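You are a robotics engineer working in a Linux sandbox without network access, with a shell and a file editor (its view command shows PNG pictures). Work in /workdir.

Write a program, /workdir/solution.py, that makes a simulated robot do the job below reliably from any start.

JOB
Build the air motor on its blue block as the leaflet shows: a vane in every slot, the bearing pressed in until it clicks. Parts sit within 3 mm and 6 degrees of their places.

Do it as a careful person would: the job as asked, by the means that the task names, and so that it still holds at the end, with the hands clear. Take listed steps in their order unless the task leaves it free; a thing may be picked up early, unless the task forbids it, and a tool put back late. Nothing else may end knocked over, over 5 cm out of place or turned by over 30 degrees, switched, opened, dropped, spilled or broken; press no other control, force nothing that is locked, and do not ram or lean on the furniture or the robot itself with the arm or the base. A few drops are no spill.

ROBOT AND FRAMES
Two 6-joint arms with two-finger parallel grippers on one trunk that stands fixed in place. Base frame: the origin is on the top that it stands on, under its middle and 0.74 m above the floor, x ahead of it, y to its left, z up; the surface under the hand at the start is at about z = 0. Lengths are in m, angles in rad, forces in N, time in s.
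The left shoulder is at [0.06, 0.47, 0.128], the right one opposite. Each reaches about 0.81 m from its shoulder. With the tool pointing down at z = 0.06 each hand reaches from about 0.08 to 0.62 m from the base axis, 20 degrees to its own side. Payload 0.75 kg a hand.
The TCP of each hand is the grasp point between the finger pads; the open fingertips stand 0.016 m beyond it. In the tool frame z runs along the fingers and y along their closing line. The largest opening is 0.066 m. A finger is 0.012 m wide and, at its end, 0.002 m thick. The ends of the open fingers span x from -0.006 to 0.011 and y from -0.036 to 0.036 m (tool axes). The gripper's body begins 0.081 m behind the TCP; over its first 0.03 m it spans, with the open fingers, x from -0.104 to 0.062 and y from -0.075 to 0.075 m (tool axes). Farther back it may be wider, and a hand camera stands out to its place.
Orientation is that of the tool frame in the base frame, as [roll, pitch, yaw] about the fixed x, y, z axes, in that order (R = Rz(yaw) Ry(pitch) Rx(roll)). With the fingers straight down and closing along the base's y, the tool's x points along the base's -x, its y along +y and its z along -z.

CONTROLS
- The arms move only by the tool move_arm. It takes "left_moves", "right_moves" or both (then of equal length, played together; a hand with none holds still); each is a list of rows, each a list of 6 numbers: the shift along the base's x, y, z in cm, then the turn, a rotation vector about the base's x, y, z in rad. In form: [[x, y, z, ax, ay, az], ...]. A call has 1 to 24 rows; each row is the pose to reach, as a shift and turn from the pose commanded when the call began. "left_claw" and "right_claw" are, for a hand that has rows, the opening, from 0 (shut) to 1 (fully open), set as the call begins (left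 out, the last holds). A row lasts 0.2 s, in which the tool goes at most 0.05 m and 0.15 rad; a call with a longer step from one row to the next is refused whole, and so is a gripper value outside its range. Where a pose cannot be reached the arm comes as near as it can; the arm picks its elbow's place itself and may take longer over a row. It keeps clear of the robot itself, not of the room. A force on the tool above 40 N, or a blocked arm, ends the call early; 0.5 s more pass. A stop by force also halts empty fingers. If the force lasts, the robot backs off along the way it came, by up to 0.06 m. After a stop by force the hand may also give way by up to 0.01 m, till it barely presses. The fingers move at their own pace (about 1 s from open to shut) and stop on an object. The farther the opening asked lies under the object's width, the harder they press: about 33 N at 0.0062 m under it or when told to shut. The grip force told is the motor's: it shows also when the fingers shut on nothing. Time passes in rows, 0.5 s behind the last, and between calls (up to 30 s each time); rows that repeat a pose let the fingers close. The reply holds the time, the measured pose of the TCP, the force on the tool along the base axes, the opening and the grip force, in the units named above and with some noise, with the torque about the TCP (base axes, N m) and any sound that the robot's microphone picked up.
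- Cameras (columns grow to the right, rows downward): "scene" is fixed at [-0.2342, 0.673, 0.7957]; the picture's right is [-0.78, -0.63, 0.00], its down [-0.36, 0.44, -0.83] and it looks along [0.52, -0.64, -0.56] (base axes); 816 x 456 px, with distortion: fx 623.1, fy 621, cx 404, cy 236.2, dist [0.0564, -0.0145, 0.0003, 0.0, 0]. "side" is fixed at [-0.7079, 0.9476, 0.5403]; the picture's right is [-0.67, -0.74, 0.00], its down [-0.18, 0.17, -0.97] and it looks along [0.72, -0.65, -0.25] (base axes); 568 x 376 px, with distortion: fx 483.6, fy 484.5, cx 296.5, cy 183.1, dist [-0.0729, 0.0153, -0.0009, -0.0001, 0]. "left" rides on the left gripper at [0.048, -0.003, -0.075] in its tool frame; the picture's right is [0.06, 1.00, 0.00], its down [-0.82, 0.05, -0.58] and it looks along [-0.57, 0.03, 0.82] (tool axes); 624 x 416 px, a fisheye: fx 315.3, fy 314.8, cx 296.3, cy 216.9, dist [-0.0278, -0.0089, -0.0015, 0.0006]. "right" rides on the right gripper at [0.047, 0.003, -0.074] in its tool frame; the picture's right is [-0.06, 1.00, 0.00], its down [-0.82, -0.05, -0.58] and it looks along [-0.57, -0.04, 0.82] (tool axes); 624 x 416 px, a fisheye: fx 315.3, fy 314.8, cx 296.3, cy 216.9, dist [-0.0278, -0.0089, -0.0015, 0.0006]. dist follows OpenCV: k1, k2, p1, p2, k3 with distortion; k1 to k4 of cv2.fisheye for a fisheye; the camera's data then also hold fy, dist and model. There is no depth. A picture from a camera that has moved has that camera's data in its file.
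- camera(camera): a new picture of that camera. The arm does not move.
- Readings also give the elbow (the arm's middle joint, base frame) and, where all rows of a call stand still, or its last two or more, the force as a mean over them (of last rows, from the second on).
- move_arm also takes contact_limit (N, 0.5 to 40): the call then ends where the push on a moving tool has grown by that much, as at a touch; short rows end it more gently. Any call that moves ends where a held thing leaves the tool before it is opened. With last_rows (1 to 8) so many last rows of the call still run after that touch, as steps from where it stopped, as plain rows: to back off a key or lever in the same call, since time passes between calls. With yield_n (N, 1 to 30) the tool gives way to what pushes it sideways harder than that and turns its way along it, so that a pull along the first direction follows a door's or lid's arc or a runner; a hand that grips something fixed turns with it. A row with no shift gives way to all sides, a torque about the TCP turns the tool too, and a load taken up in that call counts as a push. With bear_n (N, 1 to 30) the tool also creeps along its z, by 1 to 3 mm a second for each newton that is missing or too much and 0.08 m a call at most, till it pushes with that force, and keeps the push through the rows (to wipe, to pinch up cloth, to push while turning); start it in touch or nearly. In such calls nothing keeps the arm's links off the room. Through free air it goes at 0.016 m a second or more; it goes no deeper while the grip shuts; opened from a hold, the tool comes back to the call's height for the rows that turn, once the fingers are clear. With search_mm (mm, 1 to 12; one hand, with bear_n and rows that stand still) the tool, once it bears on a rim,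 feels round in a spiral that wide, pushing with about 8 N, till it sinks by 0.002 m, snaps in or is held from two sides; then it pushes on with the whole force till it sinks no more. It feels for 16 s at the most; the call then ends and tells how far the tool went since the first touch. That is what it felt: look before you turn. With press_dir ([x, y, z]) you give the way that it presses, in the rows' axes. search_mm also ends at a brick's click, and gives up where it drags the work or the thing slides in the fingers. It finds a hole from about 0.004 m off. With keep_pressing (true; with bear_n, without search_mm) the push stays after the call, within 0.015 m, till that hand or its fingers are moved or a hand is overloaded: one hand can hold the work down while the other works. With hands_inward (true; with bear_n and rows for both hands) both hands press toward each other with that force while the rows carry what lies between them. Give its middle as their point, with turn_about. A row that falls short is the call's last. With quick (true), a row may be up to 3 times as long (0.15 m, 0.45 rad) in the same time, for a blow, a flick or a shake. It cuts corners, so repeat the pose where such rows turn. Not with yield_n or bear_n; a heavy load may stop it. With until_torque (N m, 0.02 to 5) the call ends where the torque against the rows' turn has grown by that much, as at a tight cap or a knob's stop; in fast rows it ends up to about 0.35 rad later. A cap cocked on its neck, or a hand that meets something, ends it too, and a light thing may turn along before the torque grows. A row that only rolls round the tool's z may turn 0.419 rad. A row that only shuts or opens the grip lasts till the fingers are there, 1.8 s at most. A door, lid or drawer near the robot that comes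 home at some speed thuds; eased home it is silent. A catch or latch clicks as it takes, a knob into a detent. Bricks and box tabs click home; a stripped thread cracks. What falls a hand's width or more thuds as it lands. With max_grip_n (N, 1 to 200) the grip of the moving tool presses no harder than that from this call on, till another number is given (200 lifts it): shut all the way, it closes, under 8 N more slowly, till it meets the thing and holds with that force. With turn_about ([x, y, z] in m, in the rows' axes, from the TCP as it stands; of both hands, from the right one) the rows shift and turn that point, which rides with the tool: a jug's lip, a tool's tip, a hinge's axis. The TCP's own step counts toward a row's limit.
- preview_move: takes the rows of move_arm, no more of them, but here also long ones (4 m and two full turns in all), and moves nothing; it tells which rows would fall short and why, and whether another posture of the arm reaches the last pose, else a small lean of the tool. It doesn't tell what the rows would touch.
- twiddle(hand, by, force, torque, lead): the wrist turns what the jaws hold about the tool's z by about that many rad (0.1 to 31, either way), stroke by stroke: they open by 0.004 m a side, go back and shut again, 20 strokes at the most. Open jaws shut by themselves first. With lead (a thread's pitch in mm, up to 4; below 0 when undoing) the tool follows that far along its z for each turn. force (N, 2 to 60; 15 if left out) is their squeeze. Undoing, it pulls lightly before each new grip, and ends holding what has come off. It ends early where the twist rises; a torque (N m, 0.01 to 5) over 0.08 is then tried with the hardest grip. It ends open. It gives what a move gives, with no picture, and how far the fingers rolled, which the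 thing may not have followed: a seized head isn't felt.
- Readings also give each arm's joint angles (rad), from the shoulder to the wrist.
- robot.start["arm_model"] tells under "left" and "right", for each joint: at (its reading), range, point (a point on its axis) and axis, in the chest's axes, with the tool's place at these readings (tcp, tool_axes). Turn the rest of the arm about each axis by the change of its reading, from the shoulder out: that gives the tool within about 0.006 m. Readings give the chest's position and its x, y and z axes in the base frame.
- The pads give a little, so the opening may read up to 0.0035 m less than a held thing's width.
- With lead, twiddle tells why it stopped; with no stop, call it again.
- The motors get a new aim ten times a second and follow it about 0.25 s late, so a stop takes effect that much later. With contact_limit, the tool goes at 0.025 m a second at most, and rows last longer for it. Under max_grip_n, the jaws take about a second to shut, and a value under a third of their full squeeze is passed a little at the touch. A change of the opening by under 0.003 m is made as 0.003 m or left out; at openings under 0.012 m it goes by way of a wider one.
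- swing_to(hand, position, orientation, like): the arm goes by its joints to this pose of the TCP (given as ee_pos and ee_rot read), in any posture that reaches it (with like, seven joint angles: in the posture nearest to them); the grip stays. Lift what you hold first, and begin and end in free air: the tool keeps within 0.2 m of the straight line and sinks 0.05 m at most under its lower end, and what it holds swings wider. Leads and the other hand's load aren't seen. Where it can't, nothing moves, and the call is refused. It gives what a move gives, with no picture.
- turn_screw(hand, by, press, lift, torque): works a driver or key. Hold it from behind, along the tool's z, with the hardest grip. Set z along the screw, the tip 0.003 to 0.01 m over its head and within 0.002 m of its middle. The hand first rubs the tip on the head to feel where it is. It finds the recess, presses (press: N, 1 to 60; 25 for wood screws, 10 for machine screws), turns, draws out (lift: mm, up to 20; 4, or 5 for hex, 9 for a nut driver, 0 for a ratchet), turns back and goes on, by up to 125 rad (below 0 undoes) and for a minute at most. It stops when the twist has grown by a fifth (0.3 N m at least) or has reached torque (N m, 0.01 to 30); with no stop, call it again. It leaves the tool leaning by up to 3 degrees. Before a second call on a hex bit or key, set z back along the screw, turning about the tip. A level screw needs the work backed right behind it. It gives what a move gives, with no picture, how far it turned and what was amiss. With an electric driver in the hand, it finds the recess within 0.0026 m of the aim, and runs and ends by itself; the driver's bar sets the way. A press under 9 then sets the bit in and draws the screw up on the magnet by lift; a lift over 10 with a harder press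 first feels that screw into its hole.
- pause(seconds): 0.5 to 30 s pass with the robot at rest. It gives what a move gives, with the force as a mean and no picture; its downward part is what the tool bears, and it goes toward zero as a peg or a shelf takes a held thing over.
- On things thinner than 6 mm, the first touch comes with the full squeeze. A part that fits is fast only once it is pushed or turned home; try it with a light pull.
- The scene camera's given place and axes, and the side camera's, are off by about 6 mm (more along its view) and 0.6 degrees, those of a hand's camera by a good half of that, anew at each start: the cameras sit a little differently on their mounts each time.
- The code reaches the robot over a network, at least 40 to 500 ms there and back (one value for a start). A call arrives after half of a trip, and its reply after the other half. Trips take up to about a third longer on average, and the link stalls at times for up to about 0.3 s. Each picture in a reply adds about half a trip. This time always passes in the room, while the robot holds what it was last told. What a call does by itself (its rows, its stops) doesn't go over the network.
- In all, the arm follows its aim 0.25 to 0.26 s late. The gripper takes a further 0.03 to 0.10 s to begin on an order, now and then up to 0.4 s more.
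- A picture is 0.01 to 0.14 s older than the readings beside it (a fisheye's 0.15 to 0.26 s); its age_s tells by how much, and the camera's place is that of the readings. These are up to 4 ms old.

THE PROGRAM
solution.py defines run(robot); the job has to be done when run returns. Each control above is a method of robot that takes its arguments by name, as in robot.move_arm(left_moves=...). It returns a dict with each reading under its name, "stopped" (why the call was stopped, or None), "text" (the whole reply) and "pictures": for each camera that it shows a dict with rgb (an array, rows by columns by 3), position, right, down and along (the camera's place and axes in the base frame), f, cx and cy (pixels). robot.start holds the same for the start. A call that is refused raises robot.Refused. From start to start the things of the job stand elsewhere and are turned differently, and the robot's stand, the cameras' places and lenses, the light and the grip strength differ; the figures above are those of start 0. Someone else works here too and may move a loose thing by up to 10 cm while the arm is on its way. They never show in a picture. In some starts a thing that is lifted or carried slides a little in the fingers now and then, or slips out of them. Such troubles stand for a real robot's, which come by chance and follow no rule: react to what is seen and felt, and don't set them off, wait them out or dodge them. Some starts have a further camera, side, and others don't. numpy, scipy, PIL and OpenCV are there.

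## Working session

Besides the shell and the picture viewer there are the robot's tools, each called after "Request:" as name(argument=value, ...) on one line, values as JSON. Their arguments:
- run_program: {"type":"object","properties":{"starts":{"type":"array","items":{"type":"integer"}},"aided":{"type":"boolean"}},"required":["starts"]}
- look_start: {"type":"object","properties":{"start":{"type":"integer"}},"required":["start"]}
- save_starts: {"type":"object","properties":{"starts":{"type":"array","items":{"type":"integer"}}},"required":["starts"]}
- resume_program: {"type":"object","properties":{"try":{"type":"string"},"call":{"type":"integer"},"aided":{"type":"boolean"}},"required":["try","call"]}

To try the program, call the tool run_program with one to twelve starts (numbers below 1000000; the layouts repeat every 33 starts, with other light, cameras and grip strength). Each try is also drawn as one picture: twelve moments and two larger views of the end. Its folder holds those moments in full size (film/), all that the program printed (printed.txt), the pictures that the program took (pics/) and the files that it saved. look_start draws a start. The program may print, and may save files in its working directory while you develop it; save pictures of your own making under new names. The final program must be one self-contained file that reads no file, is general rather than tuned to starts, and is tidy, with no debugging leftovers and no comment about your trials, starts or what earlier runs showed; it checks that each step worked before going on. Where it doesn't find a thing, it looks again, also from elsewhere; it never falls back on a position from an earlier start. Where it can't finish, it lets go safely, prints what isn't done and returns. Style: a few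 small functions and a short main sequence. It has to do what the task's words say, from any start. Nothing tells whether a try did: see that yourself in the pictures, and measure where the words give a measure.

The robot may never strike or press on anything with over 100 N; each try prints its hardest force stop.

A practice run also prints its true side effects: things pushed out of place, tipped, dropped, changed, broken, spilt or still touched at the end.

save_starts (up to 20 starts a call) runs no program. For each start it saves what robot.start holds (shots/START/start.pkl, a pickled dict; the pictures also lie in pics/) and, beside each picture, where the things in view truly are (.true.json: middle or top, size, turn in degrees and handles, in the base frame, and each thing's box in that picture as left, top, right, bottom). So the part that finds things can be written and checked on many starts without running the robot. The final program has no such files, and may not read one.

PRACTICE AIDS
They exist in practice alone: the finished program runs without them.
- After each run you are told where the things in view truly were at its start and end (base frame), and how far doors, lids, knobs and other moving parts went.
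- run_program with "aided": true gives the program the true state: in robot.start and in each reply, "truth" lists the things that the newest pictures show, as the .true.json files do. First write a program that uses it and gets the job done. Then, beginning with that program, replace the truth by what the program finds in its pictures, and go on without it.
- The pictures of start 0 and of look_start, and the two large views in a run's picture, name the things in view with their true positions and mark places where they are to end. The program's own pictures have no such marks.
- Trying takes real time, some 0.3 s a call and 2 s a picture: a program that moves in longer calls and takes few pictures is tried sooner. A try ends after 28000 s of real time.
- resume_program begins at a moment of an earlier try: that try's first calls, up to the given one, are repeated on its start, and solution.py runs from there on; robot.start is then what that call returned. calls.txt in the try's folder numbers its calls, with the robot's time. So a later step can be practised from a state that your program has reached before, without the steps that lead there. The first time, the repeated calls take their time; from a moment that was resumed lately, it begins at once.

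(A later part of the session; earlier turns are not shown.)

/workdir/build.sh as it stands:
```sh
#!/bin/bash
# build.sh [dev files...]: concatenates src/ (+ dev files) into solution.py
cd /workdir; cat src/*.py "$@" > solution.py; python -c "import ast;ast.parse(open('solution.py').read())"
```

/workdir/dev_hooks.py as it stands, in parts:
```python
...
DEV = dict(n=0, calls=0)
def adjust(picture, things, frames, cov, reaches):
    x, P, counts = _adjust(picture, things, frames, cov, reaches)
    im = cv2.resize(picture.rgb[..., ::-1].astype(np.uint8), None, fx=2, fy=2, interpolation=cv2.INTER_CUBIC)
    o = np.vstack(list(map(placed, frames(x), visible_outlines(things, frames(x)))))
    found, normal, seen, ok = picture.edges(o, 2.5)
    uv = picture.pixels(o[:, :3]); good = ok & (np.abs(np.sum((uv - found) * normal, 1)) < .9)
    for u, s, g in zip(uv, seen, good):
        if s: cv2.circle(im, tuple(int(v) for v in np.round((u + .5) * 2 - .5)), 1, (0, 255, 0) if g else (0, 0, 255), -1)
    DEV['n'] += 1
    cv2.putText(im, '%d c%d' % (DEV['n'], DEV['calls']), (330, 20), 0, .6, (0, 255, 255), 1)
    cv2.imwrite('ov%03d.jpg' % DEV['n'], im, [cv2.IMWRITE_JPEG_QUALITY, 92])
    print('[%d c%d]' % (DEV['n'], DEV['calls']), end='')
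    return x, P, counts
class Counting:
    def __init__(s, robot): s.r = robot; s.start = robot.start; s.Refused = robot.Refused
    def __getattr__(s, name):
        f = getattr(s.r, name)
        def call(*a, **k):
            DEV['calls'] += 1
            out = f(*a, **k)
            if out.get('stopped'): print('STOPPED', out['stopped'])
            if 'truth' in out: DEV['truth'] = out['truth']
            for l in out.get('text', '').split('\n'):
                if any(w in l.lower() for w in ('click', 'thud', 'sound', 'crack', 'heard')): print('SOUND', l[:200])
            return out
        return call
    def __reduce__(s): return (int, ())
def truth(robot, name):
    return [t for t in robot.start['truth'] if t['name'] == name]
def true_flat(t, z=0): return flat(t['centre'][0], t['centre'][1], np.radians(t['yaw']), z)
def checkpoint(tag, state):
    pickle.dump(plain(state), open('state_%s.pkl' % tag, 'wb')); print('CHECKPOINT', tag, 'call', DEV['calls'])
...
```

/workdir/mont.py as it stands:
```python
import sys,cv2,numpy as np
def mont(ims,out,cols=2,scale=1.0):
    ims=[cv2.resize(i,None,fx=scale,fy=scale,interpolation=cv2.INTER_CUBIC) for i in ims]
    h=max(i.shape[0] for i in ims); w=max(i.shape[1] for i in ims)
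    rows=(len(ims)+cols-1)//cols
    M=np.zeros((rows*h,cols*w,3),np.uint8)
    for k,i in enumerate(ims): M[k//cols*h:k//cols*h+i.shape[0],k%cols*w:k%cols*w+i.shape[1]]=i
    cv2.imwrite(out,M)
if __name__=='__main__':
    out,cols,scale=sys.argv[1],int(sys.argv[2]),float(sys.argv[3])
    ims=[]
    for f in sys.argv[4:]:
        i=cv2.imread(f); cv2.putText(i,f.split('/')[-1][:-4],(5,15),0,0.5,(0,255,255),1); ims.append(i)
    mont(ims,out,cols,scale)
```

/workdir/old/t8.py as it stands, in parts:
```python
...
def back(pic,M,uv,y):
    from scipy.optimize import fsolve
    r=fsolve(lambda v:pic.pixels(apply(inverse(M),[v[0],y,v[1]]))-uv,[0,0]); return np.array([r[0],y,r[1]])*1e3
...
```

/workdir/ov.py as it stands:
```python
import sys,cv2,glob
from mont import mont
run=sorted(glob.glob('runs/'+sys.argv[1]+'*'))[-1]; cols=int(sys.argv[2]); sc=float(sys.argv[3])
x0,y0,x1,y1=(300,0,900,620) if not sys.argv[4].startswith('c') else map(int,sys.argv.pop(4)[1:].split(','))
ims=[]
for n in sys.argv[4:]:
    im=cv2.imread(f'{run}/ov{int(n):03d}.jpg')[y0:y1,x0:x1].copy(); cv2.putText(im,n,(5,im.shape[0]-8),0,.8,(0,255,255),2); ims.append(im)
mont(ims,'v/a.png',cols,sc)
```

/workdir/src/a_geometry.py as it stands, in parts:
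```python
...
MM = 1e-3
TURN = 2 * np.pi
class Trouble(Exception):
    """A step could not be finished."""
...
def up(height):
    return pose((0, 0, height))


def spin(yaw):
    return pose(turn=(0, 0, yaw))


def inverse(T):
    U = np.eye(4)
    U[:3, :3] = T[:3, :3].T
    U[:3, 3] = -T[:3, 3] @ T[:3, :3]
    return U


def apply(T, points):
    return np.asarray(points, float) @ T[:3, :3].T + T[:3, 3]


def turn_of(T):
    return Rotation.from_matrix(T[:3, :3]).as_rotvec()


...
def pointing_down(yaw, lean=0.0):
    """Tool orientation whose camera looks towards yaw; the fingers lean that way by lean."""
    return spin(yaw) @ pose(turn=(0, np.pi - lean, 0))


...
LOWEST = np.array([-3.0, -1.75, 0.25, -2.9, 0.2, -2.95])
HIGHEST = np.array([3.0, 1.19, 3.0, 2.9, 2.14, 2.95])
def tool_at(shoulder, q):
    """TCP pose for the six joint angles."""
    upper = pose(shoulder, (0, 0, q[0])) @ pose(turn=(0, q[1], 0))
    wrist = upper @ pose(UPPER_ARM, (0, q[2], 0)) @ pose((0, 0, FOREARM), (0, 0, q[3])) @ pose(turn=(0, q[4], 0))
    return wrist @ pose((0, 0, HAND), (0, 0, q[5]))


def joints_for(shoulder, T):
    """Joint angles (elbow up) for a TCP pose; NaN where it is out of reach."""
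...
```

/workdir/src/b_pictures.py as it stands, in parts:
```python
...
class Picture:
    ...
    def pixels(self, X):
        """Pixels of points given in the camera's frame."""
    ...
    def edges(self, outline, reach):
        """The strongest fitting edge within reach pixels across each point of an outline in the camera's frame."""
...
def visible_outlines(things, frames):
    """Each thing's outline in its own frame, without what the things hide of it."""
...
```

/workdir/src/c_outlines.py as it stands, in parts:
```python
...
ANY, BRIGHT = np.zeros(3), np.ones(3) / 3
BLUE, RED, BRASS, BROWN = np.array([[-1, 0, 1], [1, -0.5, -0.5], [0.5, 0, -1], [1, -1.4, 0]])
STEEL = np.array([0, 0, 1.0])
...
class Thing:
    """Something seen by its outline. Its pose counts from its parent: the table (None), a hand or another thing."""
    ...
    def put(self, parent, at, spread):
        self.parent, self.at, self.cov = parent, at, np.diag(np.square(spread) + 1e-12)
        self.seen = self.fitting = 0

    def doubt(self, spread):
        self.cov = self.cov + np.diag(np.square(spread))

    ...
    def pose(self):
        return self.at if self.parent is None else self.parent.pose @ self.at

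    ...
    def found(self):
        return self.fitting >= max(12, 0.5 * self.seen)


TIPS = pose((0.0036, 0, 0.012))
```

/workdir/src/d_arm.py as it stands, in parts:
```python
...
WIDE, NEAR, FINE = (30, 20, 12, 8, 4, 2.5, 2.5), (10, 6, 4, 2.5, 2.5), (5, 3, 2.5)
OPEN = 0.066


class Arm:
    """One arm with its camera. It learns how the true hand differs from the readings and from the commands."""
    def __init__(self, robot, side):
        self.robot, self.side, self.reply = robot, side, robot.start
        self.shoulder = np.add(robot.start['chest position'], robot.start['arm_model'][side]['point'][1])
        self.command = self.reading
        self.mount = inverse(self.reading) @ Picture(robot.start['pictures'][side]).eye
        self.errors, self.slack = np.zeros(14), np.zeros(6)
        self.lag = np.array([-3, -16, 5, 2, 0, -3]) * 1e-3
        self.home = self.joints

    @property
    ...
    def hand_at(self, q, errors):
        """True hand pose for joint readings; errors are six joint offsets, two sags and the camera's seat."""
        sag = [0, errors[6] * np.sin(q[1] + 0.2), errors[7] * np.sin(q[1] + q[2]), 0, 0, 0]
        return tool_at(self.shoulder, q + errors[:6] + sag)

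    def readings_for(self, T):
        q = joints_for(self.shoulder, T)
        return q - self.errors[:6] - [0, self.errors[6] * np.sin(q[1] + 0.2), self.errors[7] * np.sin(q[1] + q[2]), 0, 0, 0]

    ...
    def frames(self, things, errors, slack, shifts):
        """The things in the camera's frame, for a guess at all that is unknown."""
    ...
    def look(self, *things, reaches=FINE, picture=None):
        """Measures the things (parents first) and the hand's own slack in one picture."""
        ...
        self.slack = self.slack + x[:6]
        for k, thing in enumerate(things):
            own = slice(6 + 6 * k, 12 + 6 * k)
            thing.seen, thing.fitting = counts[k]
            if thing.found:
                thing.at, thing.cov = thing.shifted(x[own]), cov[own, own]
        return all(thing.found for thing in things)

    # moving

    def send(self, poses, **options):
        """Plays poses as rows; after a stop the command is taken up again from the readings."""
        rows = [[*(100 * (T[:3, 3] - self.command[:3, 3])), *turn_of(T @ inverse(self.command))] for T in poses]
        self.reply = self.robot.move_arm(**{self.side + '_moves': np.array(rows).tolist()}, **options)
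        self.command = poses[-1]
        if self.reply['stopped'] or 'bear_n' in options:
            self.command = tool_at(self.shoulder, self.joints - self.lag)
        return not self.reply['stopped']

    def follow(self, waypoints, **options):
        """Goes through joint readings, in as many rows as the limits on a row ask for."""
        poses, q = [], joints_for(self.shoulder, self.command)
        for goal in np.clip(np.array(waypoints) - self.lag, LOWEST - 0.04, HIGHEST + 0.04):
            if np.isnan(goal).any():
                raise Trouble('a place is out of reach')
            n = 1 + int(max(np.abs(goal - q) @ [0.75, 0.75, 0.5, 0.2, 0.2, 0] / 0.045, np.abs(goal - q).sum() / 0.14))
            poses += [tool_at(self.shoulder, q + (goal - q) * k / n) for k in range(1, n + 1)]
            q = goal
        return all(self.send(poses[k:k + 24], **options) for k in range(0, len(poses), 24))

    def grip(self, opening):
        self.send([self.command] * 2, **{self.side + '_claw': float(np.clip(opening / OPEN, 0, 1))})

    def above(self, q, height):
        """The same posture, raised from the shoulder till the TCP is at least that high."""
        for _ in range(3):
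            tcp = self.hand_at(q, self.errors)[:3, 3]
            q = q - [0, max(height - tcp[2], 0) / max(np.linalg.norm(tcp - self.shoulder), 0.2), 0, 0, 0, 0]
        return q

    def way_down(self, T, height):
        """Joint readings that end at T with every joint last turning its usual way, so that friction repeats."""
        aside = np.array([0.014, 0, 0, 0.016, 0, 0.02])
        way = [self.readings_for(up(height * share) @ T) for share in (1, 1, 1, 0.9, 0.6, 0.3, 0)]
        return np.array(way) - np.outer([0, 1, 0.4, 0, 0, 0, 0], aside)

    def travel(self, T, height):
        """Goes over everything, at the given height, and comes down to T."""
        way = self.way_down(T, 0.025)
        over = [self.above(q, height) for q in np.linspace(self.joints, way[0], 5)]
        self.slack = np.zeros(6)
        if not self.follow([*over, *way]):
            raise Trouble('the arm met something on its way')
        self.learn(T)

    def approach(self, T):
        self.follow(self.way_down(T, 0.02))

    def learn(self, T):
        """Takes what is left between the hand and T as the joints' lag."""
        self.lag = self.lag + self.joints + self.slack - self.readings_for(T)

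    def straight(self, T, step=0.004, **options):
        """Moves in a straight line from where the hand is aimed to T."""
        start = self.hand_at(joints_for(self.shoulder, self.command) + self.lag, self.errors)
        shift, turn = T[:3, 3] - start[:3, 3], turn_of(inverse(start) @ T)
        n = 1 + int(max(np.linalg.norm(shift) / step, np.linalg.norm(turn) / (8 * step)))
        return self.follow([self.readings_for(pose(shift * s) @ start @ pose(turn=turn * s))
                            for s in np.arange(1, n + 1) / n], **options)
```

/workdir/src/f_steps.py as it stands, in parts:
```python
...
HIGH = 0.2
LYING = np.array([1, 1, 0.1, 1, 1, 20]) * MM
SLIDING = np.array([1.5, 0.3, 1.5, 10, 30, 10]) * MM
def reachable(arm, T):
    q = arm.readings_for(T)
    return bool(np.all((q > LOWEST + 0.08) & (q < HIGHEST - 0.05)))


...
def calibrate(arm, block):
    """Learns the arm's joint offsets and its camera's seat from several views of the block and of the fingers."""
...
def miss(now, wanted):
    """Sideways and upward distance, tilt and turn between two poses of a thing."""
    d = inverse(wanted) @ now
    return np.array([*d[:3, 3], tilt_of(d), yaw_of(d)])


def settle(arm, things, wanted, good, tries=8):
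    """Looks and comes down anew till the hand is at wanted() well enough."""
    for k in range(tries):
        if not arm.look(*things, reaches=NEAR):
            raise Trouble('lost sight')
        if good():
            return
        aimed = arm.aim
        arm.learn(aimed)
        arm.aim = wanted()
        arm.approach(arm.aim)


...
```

View /workdir/v/a.png

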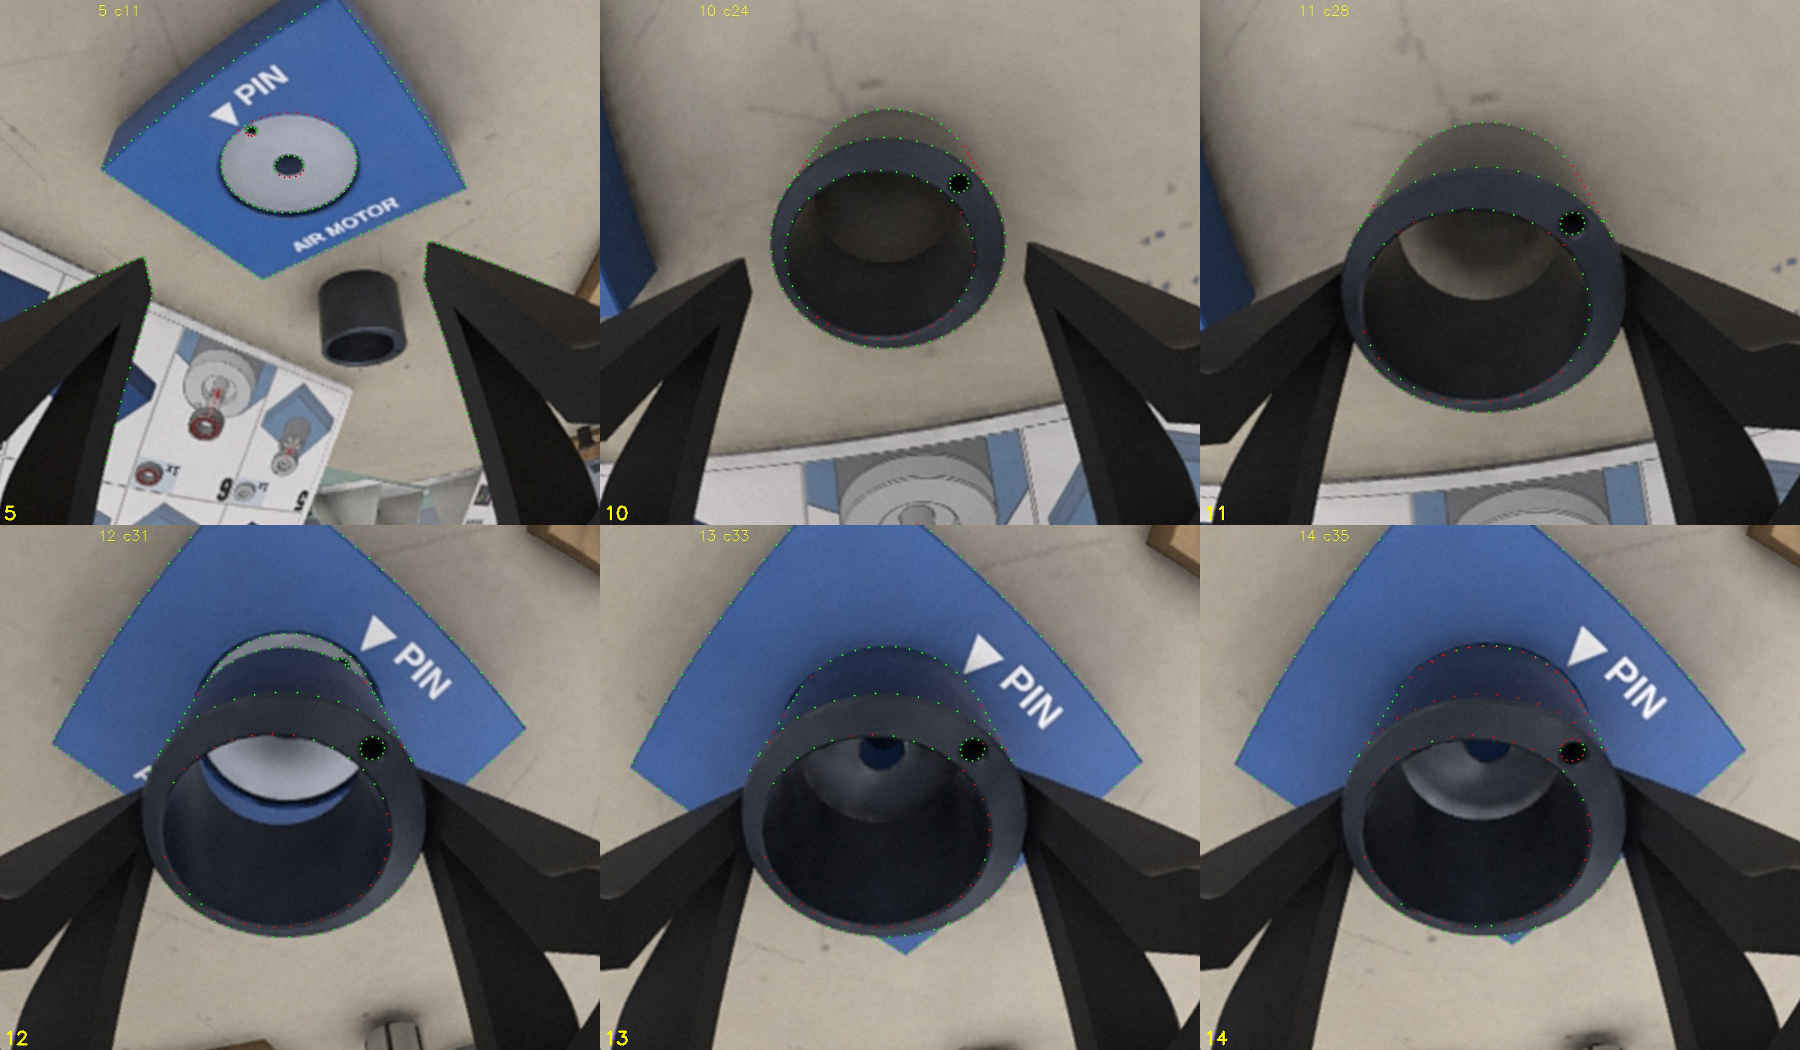

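```bash
cd /workdir; python - <<'E'
import re
def sub(f,a,b):
    s=open(f).read(); assert s.count(a)==1,(f,a,s.count(a)); open(f,'w').write(s.replace(a,b))
f='src/b_pictures.py'
s=open(f).read(); i=s.index('def adjust(')
s=s[:i]+'''def adjust(picture, things, frames, cov, reaches):
    """Fits x, with prior covariance cov, so that the things' outlines at frames(x) lie on the picture's edges.

    Each outline may also look a little thicker or thinner than it is.
    Returns x, its covariance, and for each thing how many outline points are in view and how many fit.
    """
    n, count = len(cov), len(things)
    root, z = np.linalg.cholesky(cov) @ np.eye(n, n + count), np.zeros(n + count)
    for reach in reaches:
        outlines = visible_outlines(things, frames(root @ z))
        owner = np.repeat(np.arange(count), [len(outline) for outline in outlines])
        found, normal, seen, ok = picture.edges(np.vstack(list(map(placed, frames(root @ z), outlines))), reach)

        def misses(y):
            points = np.vstack([apply(T, outline[:, :3]) for T, outline in zip(frames(root @ y), outlines)])
            return np.sum((picture.pixels(points) - found) * normal, 1) + 0.25 * y[n + owner]

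        before = misses(z)
        J = np.stack([(misses(z + d) - before) / 1e-3 for d in 1e-3 * np.eye(len(z))], 1)
        step = np.zeros(len(z))
        for scale in reach / np.array([2, 3, 4, 4]):
            weight = (seen & ok) / (1 + ((before + J @ step) / scale) ** 2) ** 2 / scale ** 2
            H = (J.T * weight) @ J + np.eye(len(z))
            step = -np.linalg.solve(H, (J.T * weight) @ before + z)
        z = z + step
    fits = seen & ok & (np.abs(misses(z)) < 1)
    counts = [(int(seen[owner == k].sum()), int(fits[owner == k].sum())) for k in range(count)]
    return root @ z, root @ np.linalg.inv(H) @ root.T, counts


'''
open(f,'w').write(s)
sub('src/c_outlines.py','max(12, 0.5 * self.seen)','max(12, 0.45 * self.seen)')
f='src/d_arm.py'
sub(f,"""        self.learn(T)

""","""        self.learn()

""")
sub(f,'''    def learn(self, T):
        """Takes what is left between the hand and T as the joints' lag."""
        self.lag = self.lag + self.joints + self.slack - self.readings_for(T)
''','''    def learn(self, gain=1.0):
        """Takes what lies between the joints and their command as the lag to expect."""
        self.lag = self.lag + gain * (self.joints + self.slack - joints_for(self.shoulder, self.command) - self.lag)
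''')
f='src/f_steps.py'
s=open(f).read(); i=s.index('def settle(')
s=s[:i]+'''def track(arm, things):
    """Measures things that are about where they were; allows for more if they do not fit."""
    picture = arm.picture()
    for share, reaches in ((0.2, NEAR), (1.5, WIDE[2:])):
        for thing in things:
            if thing.parent in (None, arm) and (share < 1 or not thing.found):
                thing.doubt(share * (SLIDING if thing.parent else LYING))
        if arm.look(*things, reaches=reaches, picture=picture):
            return
    raise Trouble('lost sight')


def settle(arm, things, wanted, good, tries=8):
    """Looks and comes down anew till the hand is at wanted() well enough."""
    for k in range(tries):
        track(arm, things)
        if good():
            break
        arm.learn(1 if k < 2 else 0.6)
        arm.approach(wanted())
    arm.learn()


def pick(arm, part, grip, clear, lift, opening, holder=()):
    arm.grip(opening)
    arm.travel(up(clear + 0.02) @ part.pose @ grip, HIGH)

    def good():
        m = miss(arm.pose @ TIPS, up(clear) @ part.pose @ grip @ TIPS)
        print(' pick', part.name, np.round(m * 1e3, 1), part.seen, part.fitting)
        return np.abs(m[:2]).max() < 0.001 and abs(m[2]) < 0.003 and m[3] < 0.02 and abs(m[4]) < 0.02
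    settle(arm, [*holder, part], lambda: up(clear) @ part.pose @ grip, good)
    arm.straight(part.pose @ grip)
    arm.grip(0)
    print(' width', arm.opening, arm.reply[arm.side + '_grip_force'])
    before = inverse(arm.pose) @ part.pose
    part.put(arm, before, SLIDING)
    arm.straight(up(lift) @ arm.pose, 0.008)
    track(arm, [part])
    print(' held', part.seen, part.fitting, np.round((part.at[:3, 3] - before[:3, 3]) * 1e3, 1), np.round(turn_of(part.at @ inverse(before)) * 1e3), np.round(np.sqrt(np.diag(part.cov)) * 1e3, 2))


def enter(arm, part, seat, around, depth, tolerance):
    """Brings the part's foot over the mouth of its seat, and in by depth."""
    gap = 0.004
    arm.travel(up(gap + 0.008) @ seat() @ inverse(part.at), HIGH)

    def good():
        m = miss(part.pose, seat())
        print(' over', part.name, np.round(m * 1e3, 2), [(t.seen, t.fitting) for t in around + [part]], np.round(np.sqrt(np.diag(part.cov)) * 1e3, 2))
        return np.all(np.abs(m[:2]) < tolerance[:2]) and 0.001 < m[2] < 0.006 and m[3] < 0.02 and abs(m[4]) < tolerance[2]
    for attempt in range(3):
        settle(arm, around + [part], lambda: up(gap) @ seat() @ inverse(part.at), good)
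        arm.straight(up(-miss(part.pose, seat())[2] - depth) @ arm.pose, 0.002)
        track(arm, around + [part])
        m = miss(part.pose, seat())
        print(' in', part.name, np.round(m * 1e3, 2), arm.reply[arm.side + '_ft_force'])
        if m[2] < -0.0015:
            return
        arm.approach(up(gap) @ seat() @ inverse(part.at))
    raise Trouble('not in')


'''
open(f,'w').write(s)
E
cat > sub.py <<'E'
def sub(f,a,b):
    s=open(f).read(); assert s.count(a)==1,(f,a,s.count(a)); open(f,'w').write(s.replace(a,b))
E
cat > dev_run1.py <<'E'
def choose(arm, part, height, seat_poses, yaws=None, hover=0.03):
    best = None
    for yaw in (np.arange(0, TURN, TURN / 24) if yaws is None else yaws):
        grip = up(height) @ pointing_down(yaw) @ inverse(TIPS)
        for k, S in enumerate(seat_poses):
            Ts = [part.pose @ grip, S @ grip]
            if all(reachable(arm, T) and reachable(arm, up(hover) @ T) for T in Ts):
                cost = sum(arm.readings_for(T)[5] ** 2 for T in Ts)
                if best is None or cost < best[0]: best = cost, grip, k
    return best[1:]
def release(arm, part, block, at, opening, around):
    arm.grip(opening)
    part.put(block, at, LYING * [.5, .5, 20, 10, 10, 1])
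    arm.straight(up(0.04) @ arm.pose, 0.008)
    arm.look(*around, part, reaches=NEAR)
    print(' placed', part.name, miss(part.at, at) * 1e3, part.seen, part.fitting)
def run(robot):
    robot = Counting(robot)
    arm = Arm(robot, 'right')
    def thing(name, outline, drums=()):
        t = Thing(name, outline, drums); t.put(None, true_flat(truth(robot, name)[0]), 3 * LYING); return t
    block = thing('motor bench block', block_outline)
    cyl = thing('motor cylinder', cylinder_outline, [(29, 0, 45)])
    rotor = thing('motor rotor', rotor_outline, [(19.3, 12, 56), (6, 0, 82)])
    pin = thing('dowel pin', pin_outline, [(2, 0, 68)])
    stand = Thing('stand', pin_stand_outline); stand.put(None, pin.at @ pose((-.038, 0, 0)), 3 * LYING)
    pin.put(stand, pose((.038, 0, .005)), np.array([.7, .7, .3, 40, 40, 0]) * MM)
    state = dict(right=arm, block=block, cyl=cyl, rotor=rotor, pin=pin, stand=stand)
    calibrate(arm, block)
    checkpoint('cal', state)
    seat = lambda: block.pose @ up(0.034)
    grip, _ = choose(arm, cyl, 0.03, [seat()])
    pick(arm, cyl, grip, 0.025, 0.03, OPEN)
    enter(arm, cyl, seat, [block], 0.004, np.array([.0005, .0005, .012]))
    release(arm, cyl, block, up(0.03155), OPEN, [block])
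    checkpoint('cyl', state)
    seats = [spin(a) for a in np.arange(0, TURN, TURN / 12)]
    mouth = lambda: cyl.pose @ pose((0, .0247, .045))
    grip, k = choose(arm, pin, 0.058, [mouth() @ S for S in seats], hover=0.02)
    pick(arm, pin, grip, 0.02, 0.02, 0.03, [stand])
    checkpoint('pinheld', state)
    enter(arm, pin, lambda: mouth() @ seats[k], [block, cyl], 0.004, np.array([.0005, .0005, .1]))
    checkpoint('pinin', state)
E
./build.sh dev_hooks.py dev_run1.py
```

```text
(no output)
```

Request:
run_program(starts=[0], aided=true)

```text
start 0: the program ran to its end; ended at 130 s after 70 calls; force stops 0; side effects: motor pin is still touched; picture: runs/012_start0/film.png
truly, at the start (base frame, m): motor bench block middle [0.304, -0.149, 0.017], turned 176.0 degrees; motor cylinder middle [0.36, -0.007, 0.023], turned 37.0 degrees; dowel pin middle [0.164, 0.082, 0.039], turned -120.0 degrees; motor rotor middle [0.117, -0.018, 0.042], turned -88.0 degrees; rotor vane middle [0.266, -0.291, 0.028], turned 23.0 degrees; rotor vane middle [0.279, -0.324, 0.028], turned 23.0 degrees; rotor vane middle [0.293, -0.357, 0.028], turned 23.0 degrees; rotor vane middle [0.307, -0.391, 0.028], turned 23.0 degrees; rotor vane middle [0.321, -0.424, 0.028], turned 23.0 degrees; rotor vane middle [0.335, -0.457, 0.028], turned 23.0 degrees; front end plate middle [0.127, -0.32, 0.006], turned 47.0 degrees; ball bearing middle [0.512, -0.399, 0.004], turned 157.0 degrees; vane holder middle [0.3, -0.374, 0.009], turned -67.0 degrees; fuse stand middle [0.275, 0.74, 0.007], turned 0.0 degrees; air motor leaflet middle [0.565, -0.068, 0.133], turned -88.0 degrees
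truly, at the end (base frame, m): motor bench block middle [0.304, -0.149, 0.017], turned 176.0 degrees; motor cylinder middle [0.303, -0.15, 0.053], turned 176.0 degrees; dowel pin middle [0.298, -0.177, 0.11], turned -155.0 degrees; motor rotor middle [0.117, -0.018, 0.042], turned -88.0 degrees; rotor vane middle [0.266, -0.291, 0.028], turned 23.0 degrees; rotor vane middle [0.279, -0.324, 0.028], turned 23.0 degrees; rotor vane middle [0.293, -0.357, 0.028], turned 23.0 degrees; rotor vane middle [0.307, -0.391, 0.028], turned 23.0 degrees; rotor vane middle [0.321, -0.424, 0.028], turned 23.0 degrees; rotor vane middle [0.335, -0.457, 0.028], turned 23.0 degrees; front end plate middle [0.127, -0.32, 0.006], turned 47.0 degrees; ball bearing middle [0.512, -0.399, 0.004], turned 157.0 degrees; vane holder middle [0.3, -0.374, 0.009], turned -67.0 degrees; air motor leaflet middle [0.565, -0.068, 0.133], turned -88.0 degrees; rotor holder middle [0.18, 0.114, 0.01], turned -121.0 degrees; fuse stand middle [0.275, 0.74, 0.007], turned 0.0 degrees
 148), (76, 74)] [ 10.5  -0.4  -4.5 -28.8   2.7 -54.6  -0.2  -0.5   2.7  -1.3  -8.9   2.7  -0.6  -1.3]
[6 c14]calibrate [(168, 163), (76, 76)] [ 11.1  -0.7  -4.2 -29.1   2.7 -53.9  -0.3  -0.5   2.7  -1.3  -8.9   2.7  -0.7  -1.3]
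[7 c16]calibrate [(161, 158), (76, 64)] [ 11.1  -0.9  -3.  -29.2   2.1 -53.7  -0.4  -1.1   2.7  -1.3  -8.9   2.9  -0.6  -1.3]
CHECKPOINT cal call 16
[8 c20] pick motor cylinder [ -1.6  -0.9 -13.2  15.   -3.1] 134 111
[9 c22] pick motor cylinder [ 1.8 -0.4  4.5  5.8  2.8] 134 109
[10 c24] pick motor cylinder [-0.5 -0.5 -0.9  2.2 -3.4] 134 108
 width 0.0576 32.7
[11 c28] held 115 94 [-0.2  0.2 -2. ] [ 3. -6.  2.] [0.1  0.05 0.18 2.75 1.82 3.58]
[12 c31] over motor cylinder [ 0.74 -1.54 17.49 20.69 -4.8 ] [(72, 70), (114, 80)] [0.09 0.04 0.16 2.26 1.76 2.87]
[13 c33] over motor cylinder [-1.17  0.5   3.64  6.79  3.68] [(54, 54), (115, 71)] [0.1  0.04 0.16 2.2  2.55 2.63]
[14 c35] over motor cylinder [ 0.48  0.13  2.19  4.18 -1.76] [(63, 62), (115, 82)] [0.09 0.04 0.16 2.04 2.08 2.5 ]
[15 c37] in motor cylinder [ 0.31  0.19 -3.69  2.48 -1.13] [2.2, 1.8, 5.7]
[16 c40] placed motor cylinder [ 0.22  0.68 -0.49 10.31  9.45] 131 96
CHECKPOINT cyl call 40
[17 c45] pick dowel pin [-2.2  1.2  4.8 14.6  1.1] 56 43
[18 c47] pick dowel pin [-0.5 -0.8 -0.7  5.5  2.5] 56 35
 width 0.0028 33.2
[19 c51][20 c51] held 34 17 [0.9 2.2 0.5] [-20.  29.   1.] [ 1.96  0.35  2.61  7.88 35.23 18.13]
CHECKPOINT pinheld call 51
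[21 c54][22 c54] over dowel pin [-4.86 -0.67 35.68 44.56  3.46] [(79, 79), (128, 107), (34, 18)] [ 1.65  0.34  2.85  8.09 14.15 23.61]
[23 c56] over dowel pin [1.76 1.04 4.26 4.98 2.55] [(71, 71), (95, 75), (35, 22)] [ 1.55  0.24  2.63  5.39 13.27 23.59]
[24 c58] over dowel pin [-0.07 -0.07  4.75  3.11 -0.57] [(71, 71), (98, 72), (35, 19)] [ 1.51  0.21  2.57  4.47 14.04 23.56]
[25 c60] in dowel pin [-1.84 -1.35 -0.43 15.44 -3.76] [4.3, 5.6, 17.7]
[26 c62] over dowel pin [-0.85 -1.41  3.05  8.18  3.79] [(71, 71), (99, 77), (34, 20)] [ 1.44  0.18  2.47  3.96 15.84 23.6 ]
[27 c64][28 c64] over dowel pin [-2.49 -1.67 -3.04 41.01 -2.81] [(70, 70), (93, 59), (26, 25)] [ 1.68  0.31  2.88  8.39 40.45 28.02]
[29 c66] over dowel pin [-1.99 -0.67  6.71 21.06  7.9 ] [(70, 70), (98, 65), (31, 28)] [ 1.6   0.26  2.64  5.17 12.23 24.44]
[30 c68] over dowel pin [-0.39 -0.42  5.2   6.07  2.71] [(69, 69), (92, 57), (31, 28)] [ 1.54  0.25  2.5   4.54 11.56 23.31]
[31 c70] in dowel pin [-0.79 -0.86 -5.24  7.93  2.88] [1.9, 1.2, 5.1]
CHECKPOINT pinin call 70
```

```bash
cd /workdir; python ov.py 012 4 0.7 c340,0,860,560 16 18 20 24 25 28 30 31
```

```text
(no output)
```

View /workdir/v/a.png

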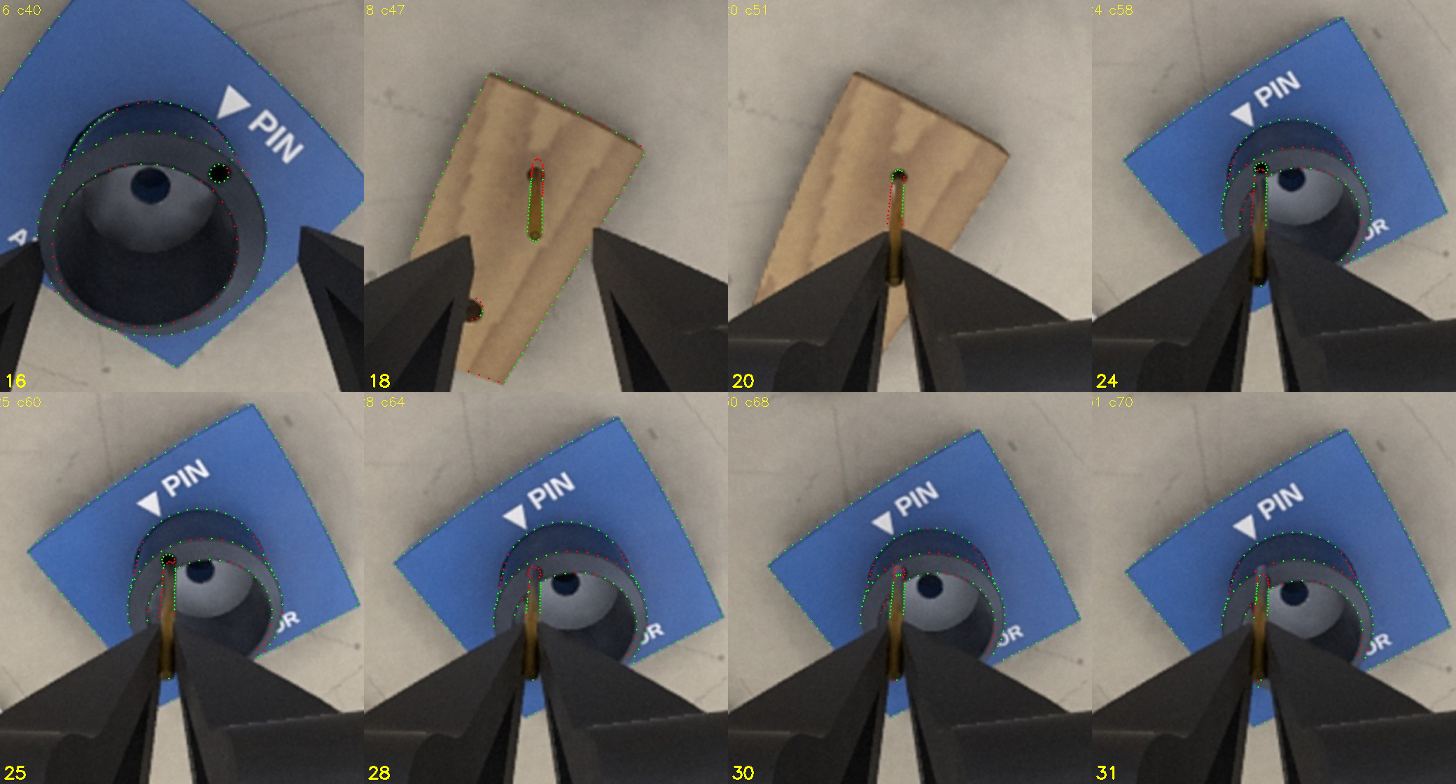

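```bash
cd /workdir; cat > raw.py <<'E'
import sys,cv2,glob
from mont import mont
run=sorted(glob.glob('runs/'+sys.argv[1]+'*'))[-1]; cols=int(sys.argv[2]); sc=float(sys.argv[3])
x0,y0,x1,y1=map(int,sys.argv[4][1:].split(','))
ims=[]
for n in sys.argv[5:]:
    im=cv2.imread(glob.glob(f'{run}/pics/{int(n):03d}_*.png')[0])[y0:y1,x0:x1]
    im=cv2.resize(im,None,fx=sc,fy=sc,interpolation=cv2.INTER_CUBIC); cv2.putText(im,'c'+n,(5,im.shape[0]-8),0,.6,(0,255,255),1); ims.append(im)
mont(ims,'v/a.png',cols,1)
E
python raw.py 012 6 3.6 c265,100,325,215 47 51 54 58 60 70; ls runs/012_start0/pics | tail -3; sed -n 44,54p runs/012_start0/calls.txt | cut -c1-220
```

```text
087_right.png
089_right.json
089_right.png
44 95.0 s move_arm
45 95.1 s camera
46 97.6 s move_arm
47 97.7 s camera
48 99.6 s move_arm
49 101.0 s move_arm
50 102.1 s move_arm
51 102.2 s camera
52 107.6 s move_arm
53 112.2 s move_arm
54 112.2 s cameraTraceback (most recent call last):
  File "/workdir/raw.py", line 7, in <module>
    im=cv2.imread(glob.glob(f'{run}/pics/{int(n):03d}_*.png')[0])[y0:y1,x0:x1]
                  ~~~~~~~~~~~~~~~~~~~~~~~~~~~~~~~~~~~~~~~~~~~^^^
IndexError: list index out of range
```

View /workdir/v/a.png

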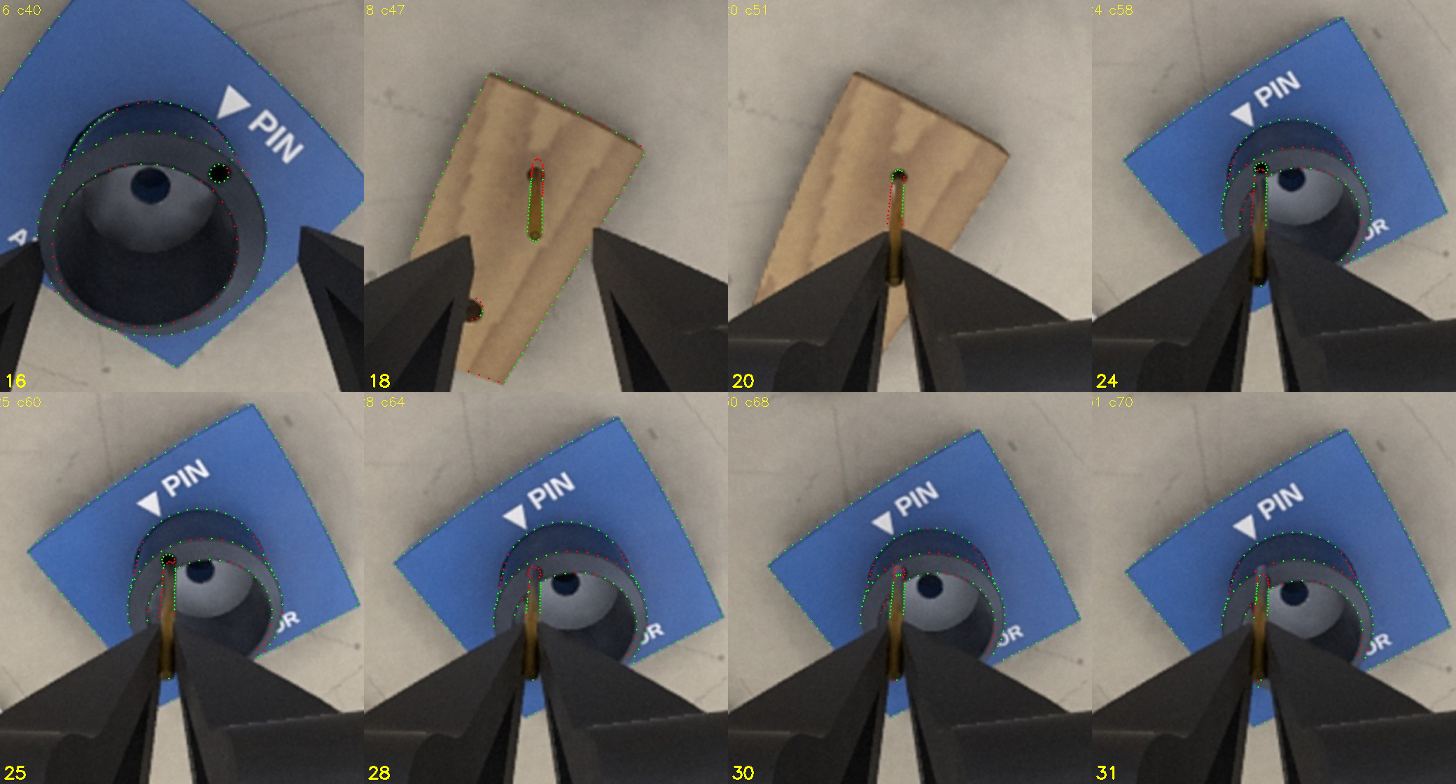

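```bash
cd /workdir; cat > raw.py <<'E'
import sys,cv2,glob,os
from mont import mont
if os.path.exists('v/a.png'): os.remove('v/a.png')
run=sorted(glob.glob('runs/'+sys.argv[1]+'*'))[-1]; cols=int(sys.argv[2]); sc=float(sys.argv[3])
x0,y0,x1,y1=map(int,sys.argv[4][1:].split(','))
calls=[int(l.split()[0]) for l in open(run+'/calls.txt') if l.split()[-1]=='camera']
files=[f for f in sorted(glob.glob(run+'/pics/*.png')) if not os.path.basename(f).startswith('000')]
calls=calls[-len(files):]
ims=[]
for n in sys.argv[5:]:
    im=cv2.imread(files[calls.index(int(n))])[y0:y1,x0:x1]
    im=cv2.resize(im,None,fx=sc,fy=sc,interpolation=cv2.INTER_CUBIC); cv2.putText(im,'c'+n,(5,im.shape[0]-8),0,.6,(0,255,255),1); ims.append(im)
mont(ims,'v/a.png',cols,1)
E
sed -i "s/^run=sorted/import os\nif os.path.exists('v\/a.png'): os.remove('v\/a.png')\nrun=sorted/" ov.py
python raw.py 012 6 4 c265,100,325,215 47 51 54 58 60 70
```

```text
(no output)
```

View /workdir/v/a.png

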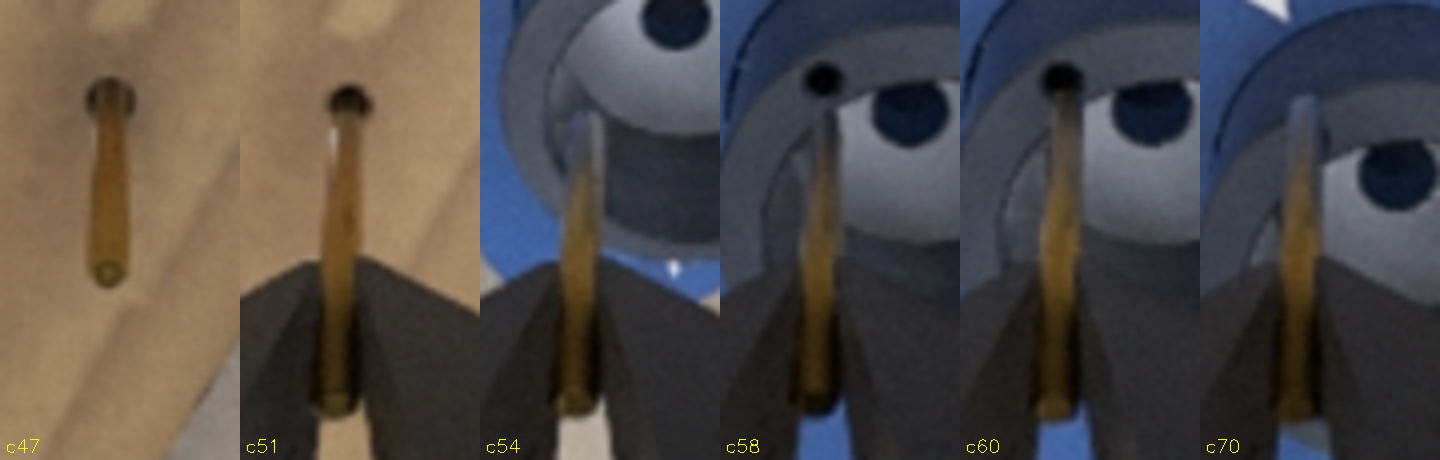

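```bash
cd /workdir; python - <<'E'
from sub import sub
f='src/d_arm.py'
s=open(f).read(); i=s.index('    # moving')
s=s[:i]+'''    # moving

    def send(self, poses, **options):
        """Plays poses as rows; where the robot had its own say, the command is taken up again from the readings."""
        rows = [[*(100 * (T[:3, 3] - self.command[:3, 3])), *turn_of(T @ inverse(self.command))] for T in poses]
        self.reply = self.robot.move_arm(**{self.side + '_moves': np.array(rows).tolist()}, **options)
        self.command = poses[-1]
        if self.reply['stopped'] or 'bear_n' in options:
            self.aim = self.joints
            self.command = tool_at(self.shoulder, self.aim + self.way * FRICTION - self.lag)
        return not self.reply['stopped']

    def follow(self, waypoints, **options):
        """Goes through joint readings; each joint is commanded ahead by as much as its friction holds it back."""
        if np.isnan(waypoints).any():
            raise Trouble('a place is out of reach')
        poses, q, rest = [], joints_for(self.shoulder, self.command), self.aim
        for self.aim in waypoints:
            turning = np.abs(self.aim - rest) > 0.002
            self.way, rest = np.where(turning, np.sign(self.aim - rest), self.way), np.where(turning, self.aim, rest)
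            goal = np.clip(self.aim + self.way * FRICTION - self.lag, LOWEST, HIGHEST)
            n = 1 + int(max(np.abs(goal - q) @ [0.75, 0.75, 0.5, 0.2, 0.2, 0] / 0.045, np.abs(goal - q).sum() / 0.14))
            poses += [tool_at(self.shoulder, q + (goal - q) * k / n) for k in range(1, n + 1)]
            q = goal
        return all(self.send(poses[k:k + 24], **options) for k in range(0, len(poses), 24))

    def learn(self, gain=1.0):
        """Takes what the joints have fallen short of their aim as the lag to expect."""
        short = gain * (self.joints + self.slack - self.aim)
        self.aim, self.lag = self.aim + short, self.lag + short

    def grip(self, opening):
        self.send([self.command] * 2, **{self.side + '_claw': float(np.clip(opening / OPEN, 0, 1))})

    def above(self, q, height):
        """The same posture, raised from the shoulder till the TCP is at least that high."""
        for _ in range(3):
            tcp = self.hand_at(q, self.errors)[:3, 3]
            q = q - [0, max(height - tcp[2], 0) / max(np.linalg.norm(tcp - self.shoulder), 0.2), 0, 0, 0, 0]
        return q

    def way_down(self, T, height):
        """Joint readings that end at T with every joint last turning its usual way, so that friction repeats."""
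        way = [self.readings_for(up(height * share) @ T) for share in (1, 1, 1, 0.9, 0.6, 0.3, 0)]
        return np.array(way) - np.outer([0, 1, 0.4, 0, 0, 0, 0], [0.009, 0, 0, 0.01, 0, 0.012])

    def travel(self, T, height):
        """Goes over everything, at the given height, and comes down to T."""
        way = self.way_down(T, 0.025)
        over = [self.above(q, height) for q in np.linspace(self.aim, way[0], 5)]
        self.slack = np.zeros(6)
        if not self.follow([*over, *way]):
            raise Trouble('the arm met something on its way')
        self.learn()

    def approach(self, T):
        self.follow(self.way_down(T, 0.018))

    def straight(self, T, step=0.004, **options):
        """Moves in a straight line from where the hand is aimed to T."""
        start = self.hand_at(self.aim, self.errors)
        shift, turn = T[:3, 3] - start[:3, 3], turn_of(inverse(start) @ T)
        n = 1 + int(max(np.linalg.norm(shift) / step, np.linalg.norm(turn) / (8 * step)))
        return self.follow([self.readings_for(pose(shift * s) @ start @ pose(turn=turn * s))
                            for s in np.arange(1, n + 1) / n], **options)


'''
open(f,'w').write(s)
sub(f,"""        self.lag = np.array([-3, -16, 5, 2, 0, -3]) * 1e-3
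        self.home = self.joints
""","""        self.lag, self.way = np.array([0, -2, 14, 0, 0, 0]) * 1e-3, np.zeros(6)
        self.home = self.aim = self.joints
""")
sub(f,"OPEN = 0.066\n","OPEN = 0.066\nFRICTION = np.array([3, 15, 10, 3, 5, 5]) * 1e-3\n")
sub('src/f_steps.py',"""    arm.straight(up(lift) @ arm.pose, 0.008)
    track(arm, [part])
""","""    arm.learn(); wanted = up(lift) @ arm.pose
    arm.straight(wanted, 0.006)
    print(' lift', (arm.pose[:3, 3] - wanted[:3, 3]) * 1e3, (arm.joints + arm.slack - arm.aim) * 1e3)
    track(arm, [part])
""")
sub('src/f_steps.py',"""    arm.grip(0)
""","""    print(' down', (arm.pose[:3, 3] - (part.pose @ grip)[:3, 3]) * 1e3)
    arm.grip(0)
""")
sub('src/c_outlines.py',"[0.5, 0, -1]","[0.8, 0, -1]")
sub('dev_run1.py',"grip, k = choose(arm, pin, 0.058, [mouth() @ S for S in seats], hover=0.02)\n    pick(arm, pin, grip, 0.02, 0.02, 0.03, [stand])","grip, k = choose(arm, pin, 0.026, [mouth() @ S for S in seats], hover=0.02)\n    pick(arm, pin, grip, 0.05, 0.04, 0.03, [stand])")
sub('dev_run1.py',"""    checkpoint('pinin', state)
""","""    checkpoint('pinin', state)
    arm.straight(up(-0.012) @ arm.pose)
    release(arm, pin, block, pose((0, .0247, .0205)), 0.02, [block, cyl])
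    checkpoint('pin', state)
""")
sub('dev_run1.py',"LYING * [.5, .5, 20, 10, 10, 1]","LYING * [.5, .5, 20, 1, 1, 1]")
E
./build.sh dev_hooks.py dev_run1.py
```

```text
(no output)
```

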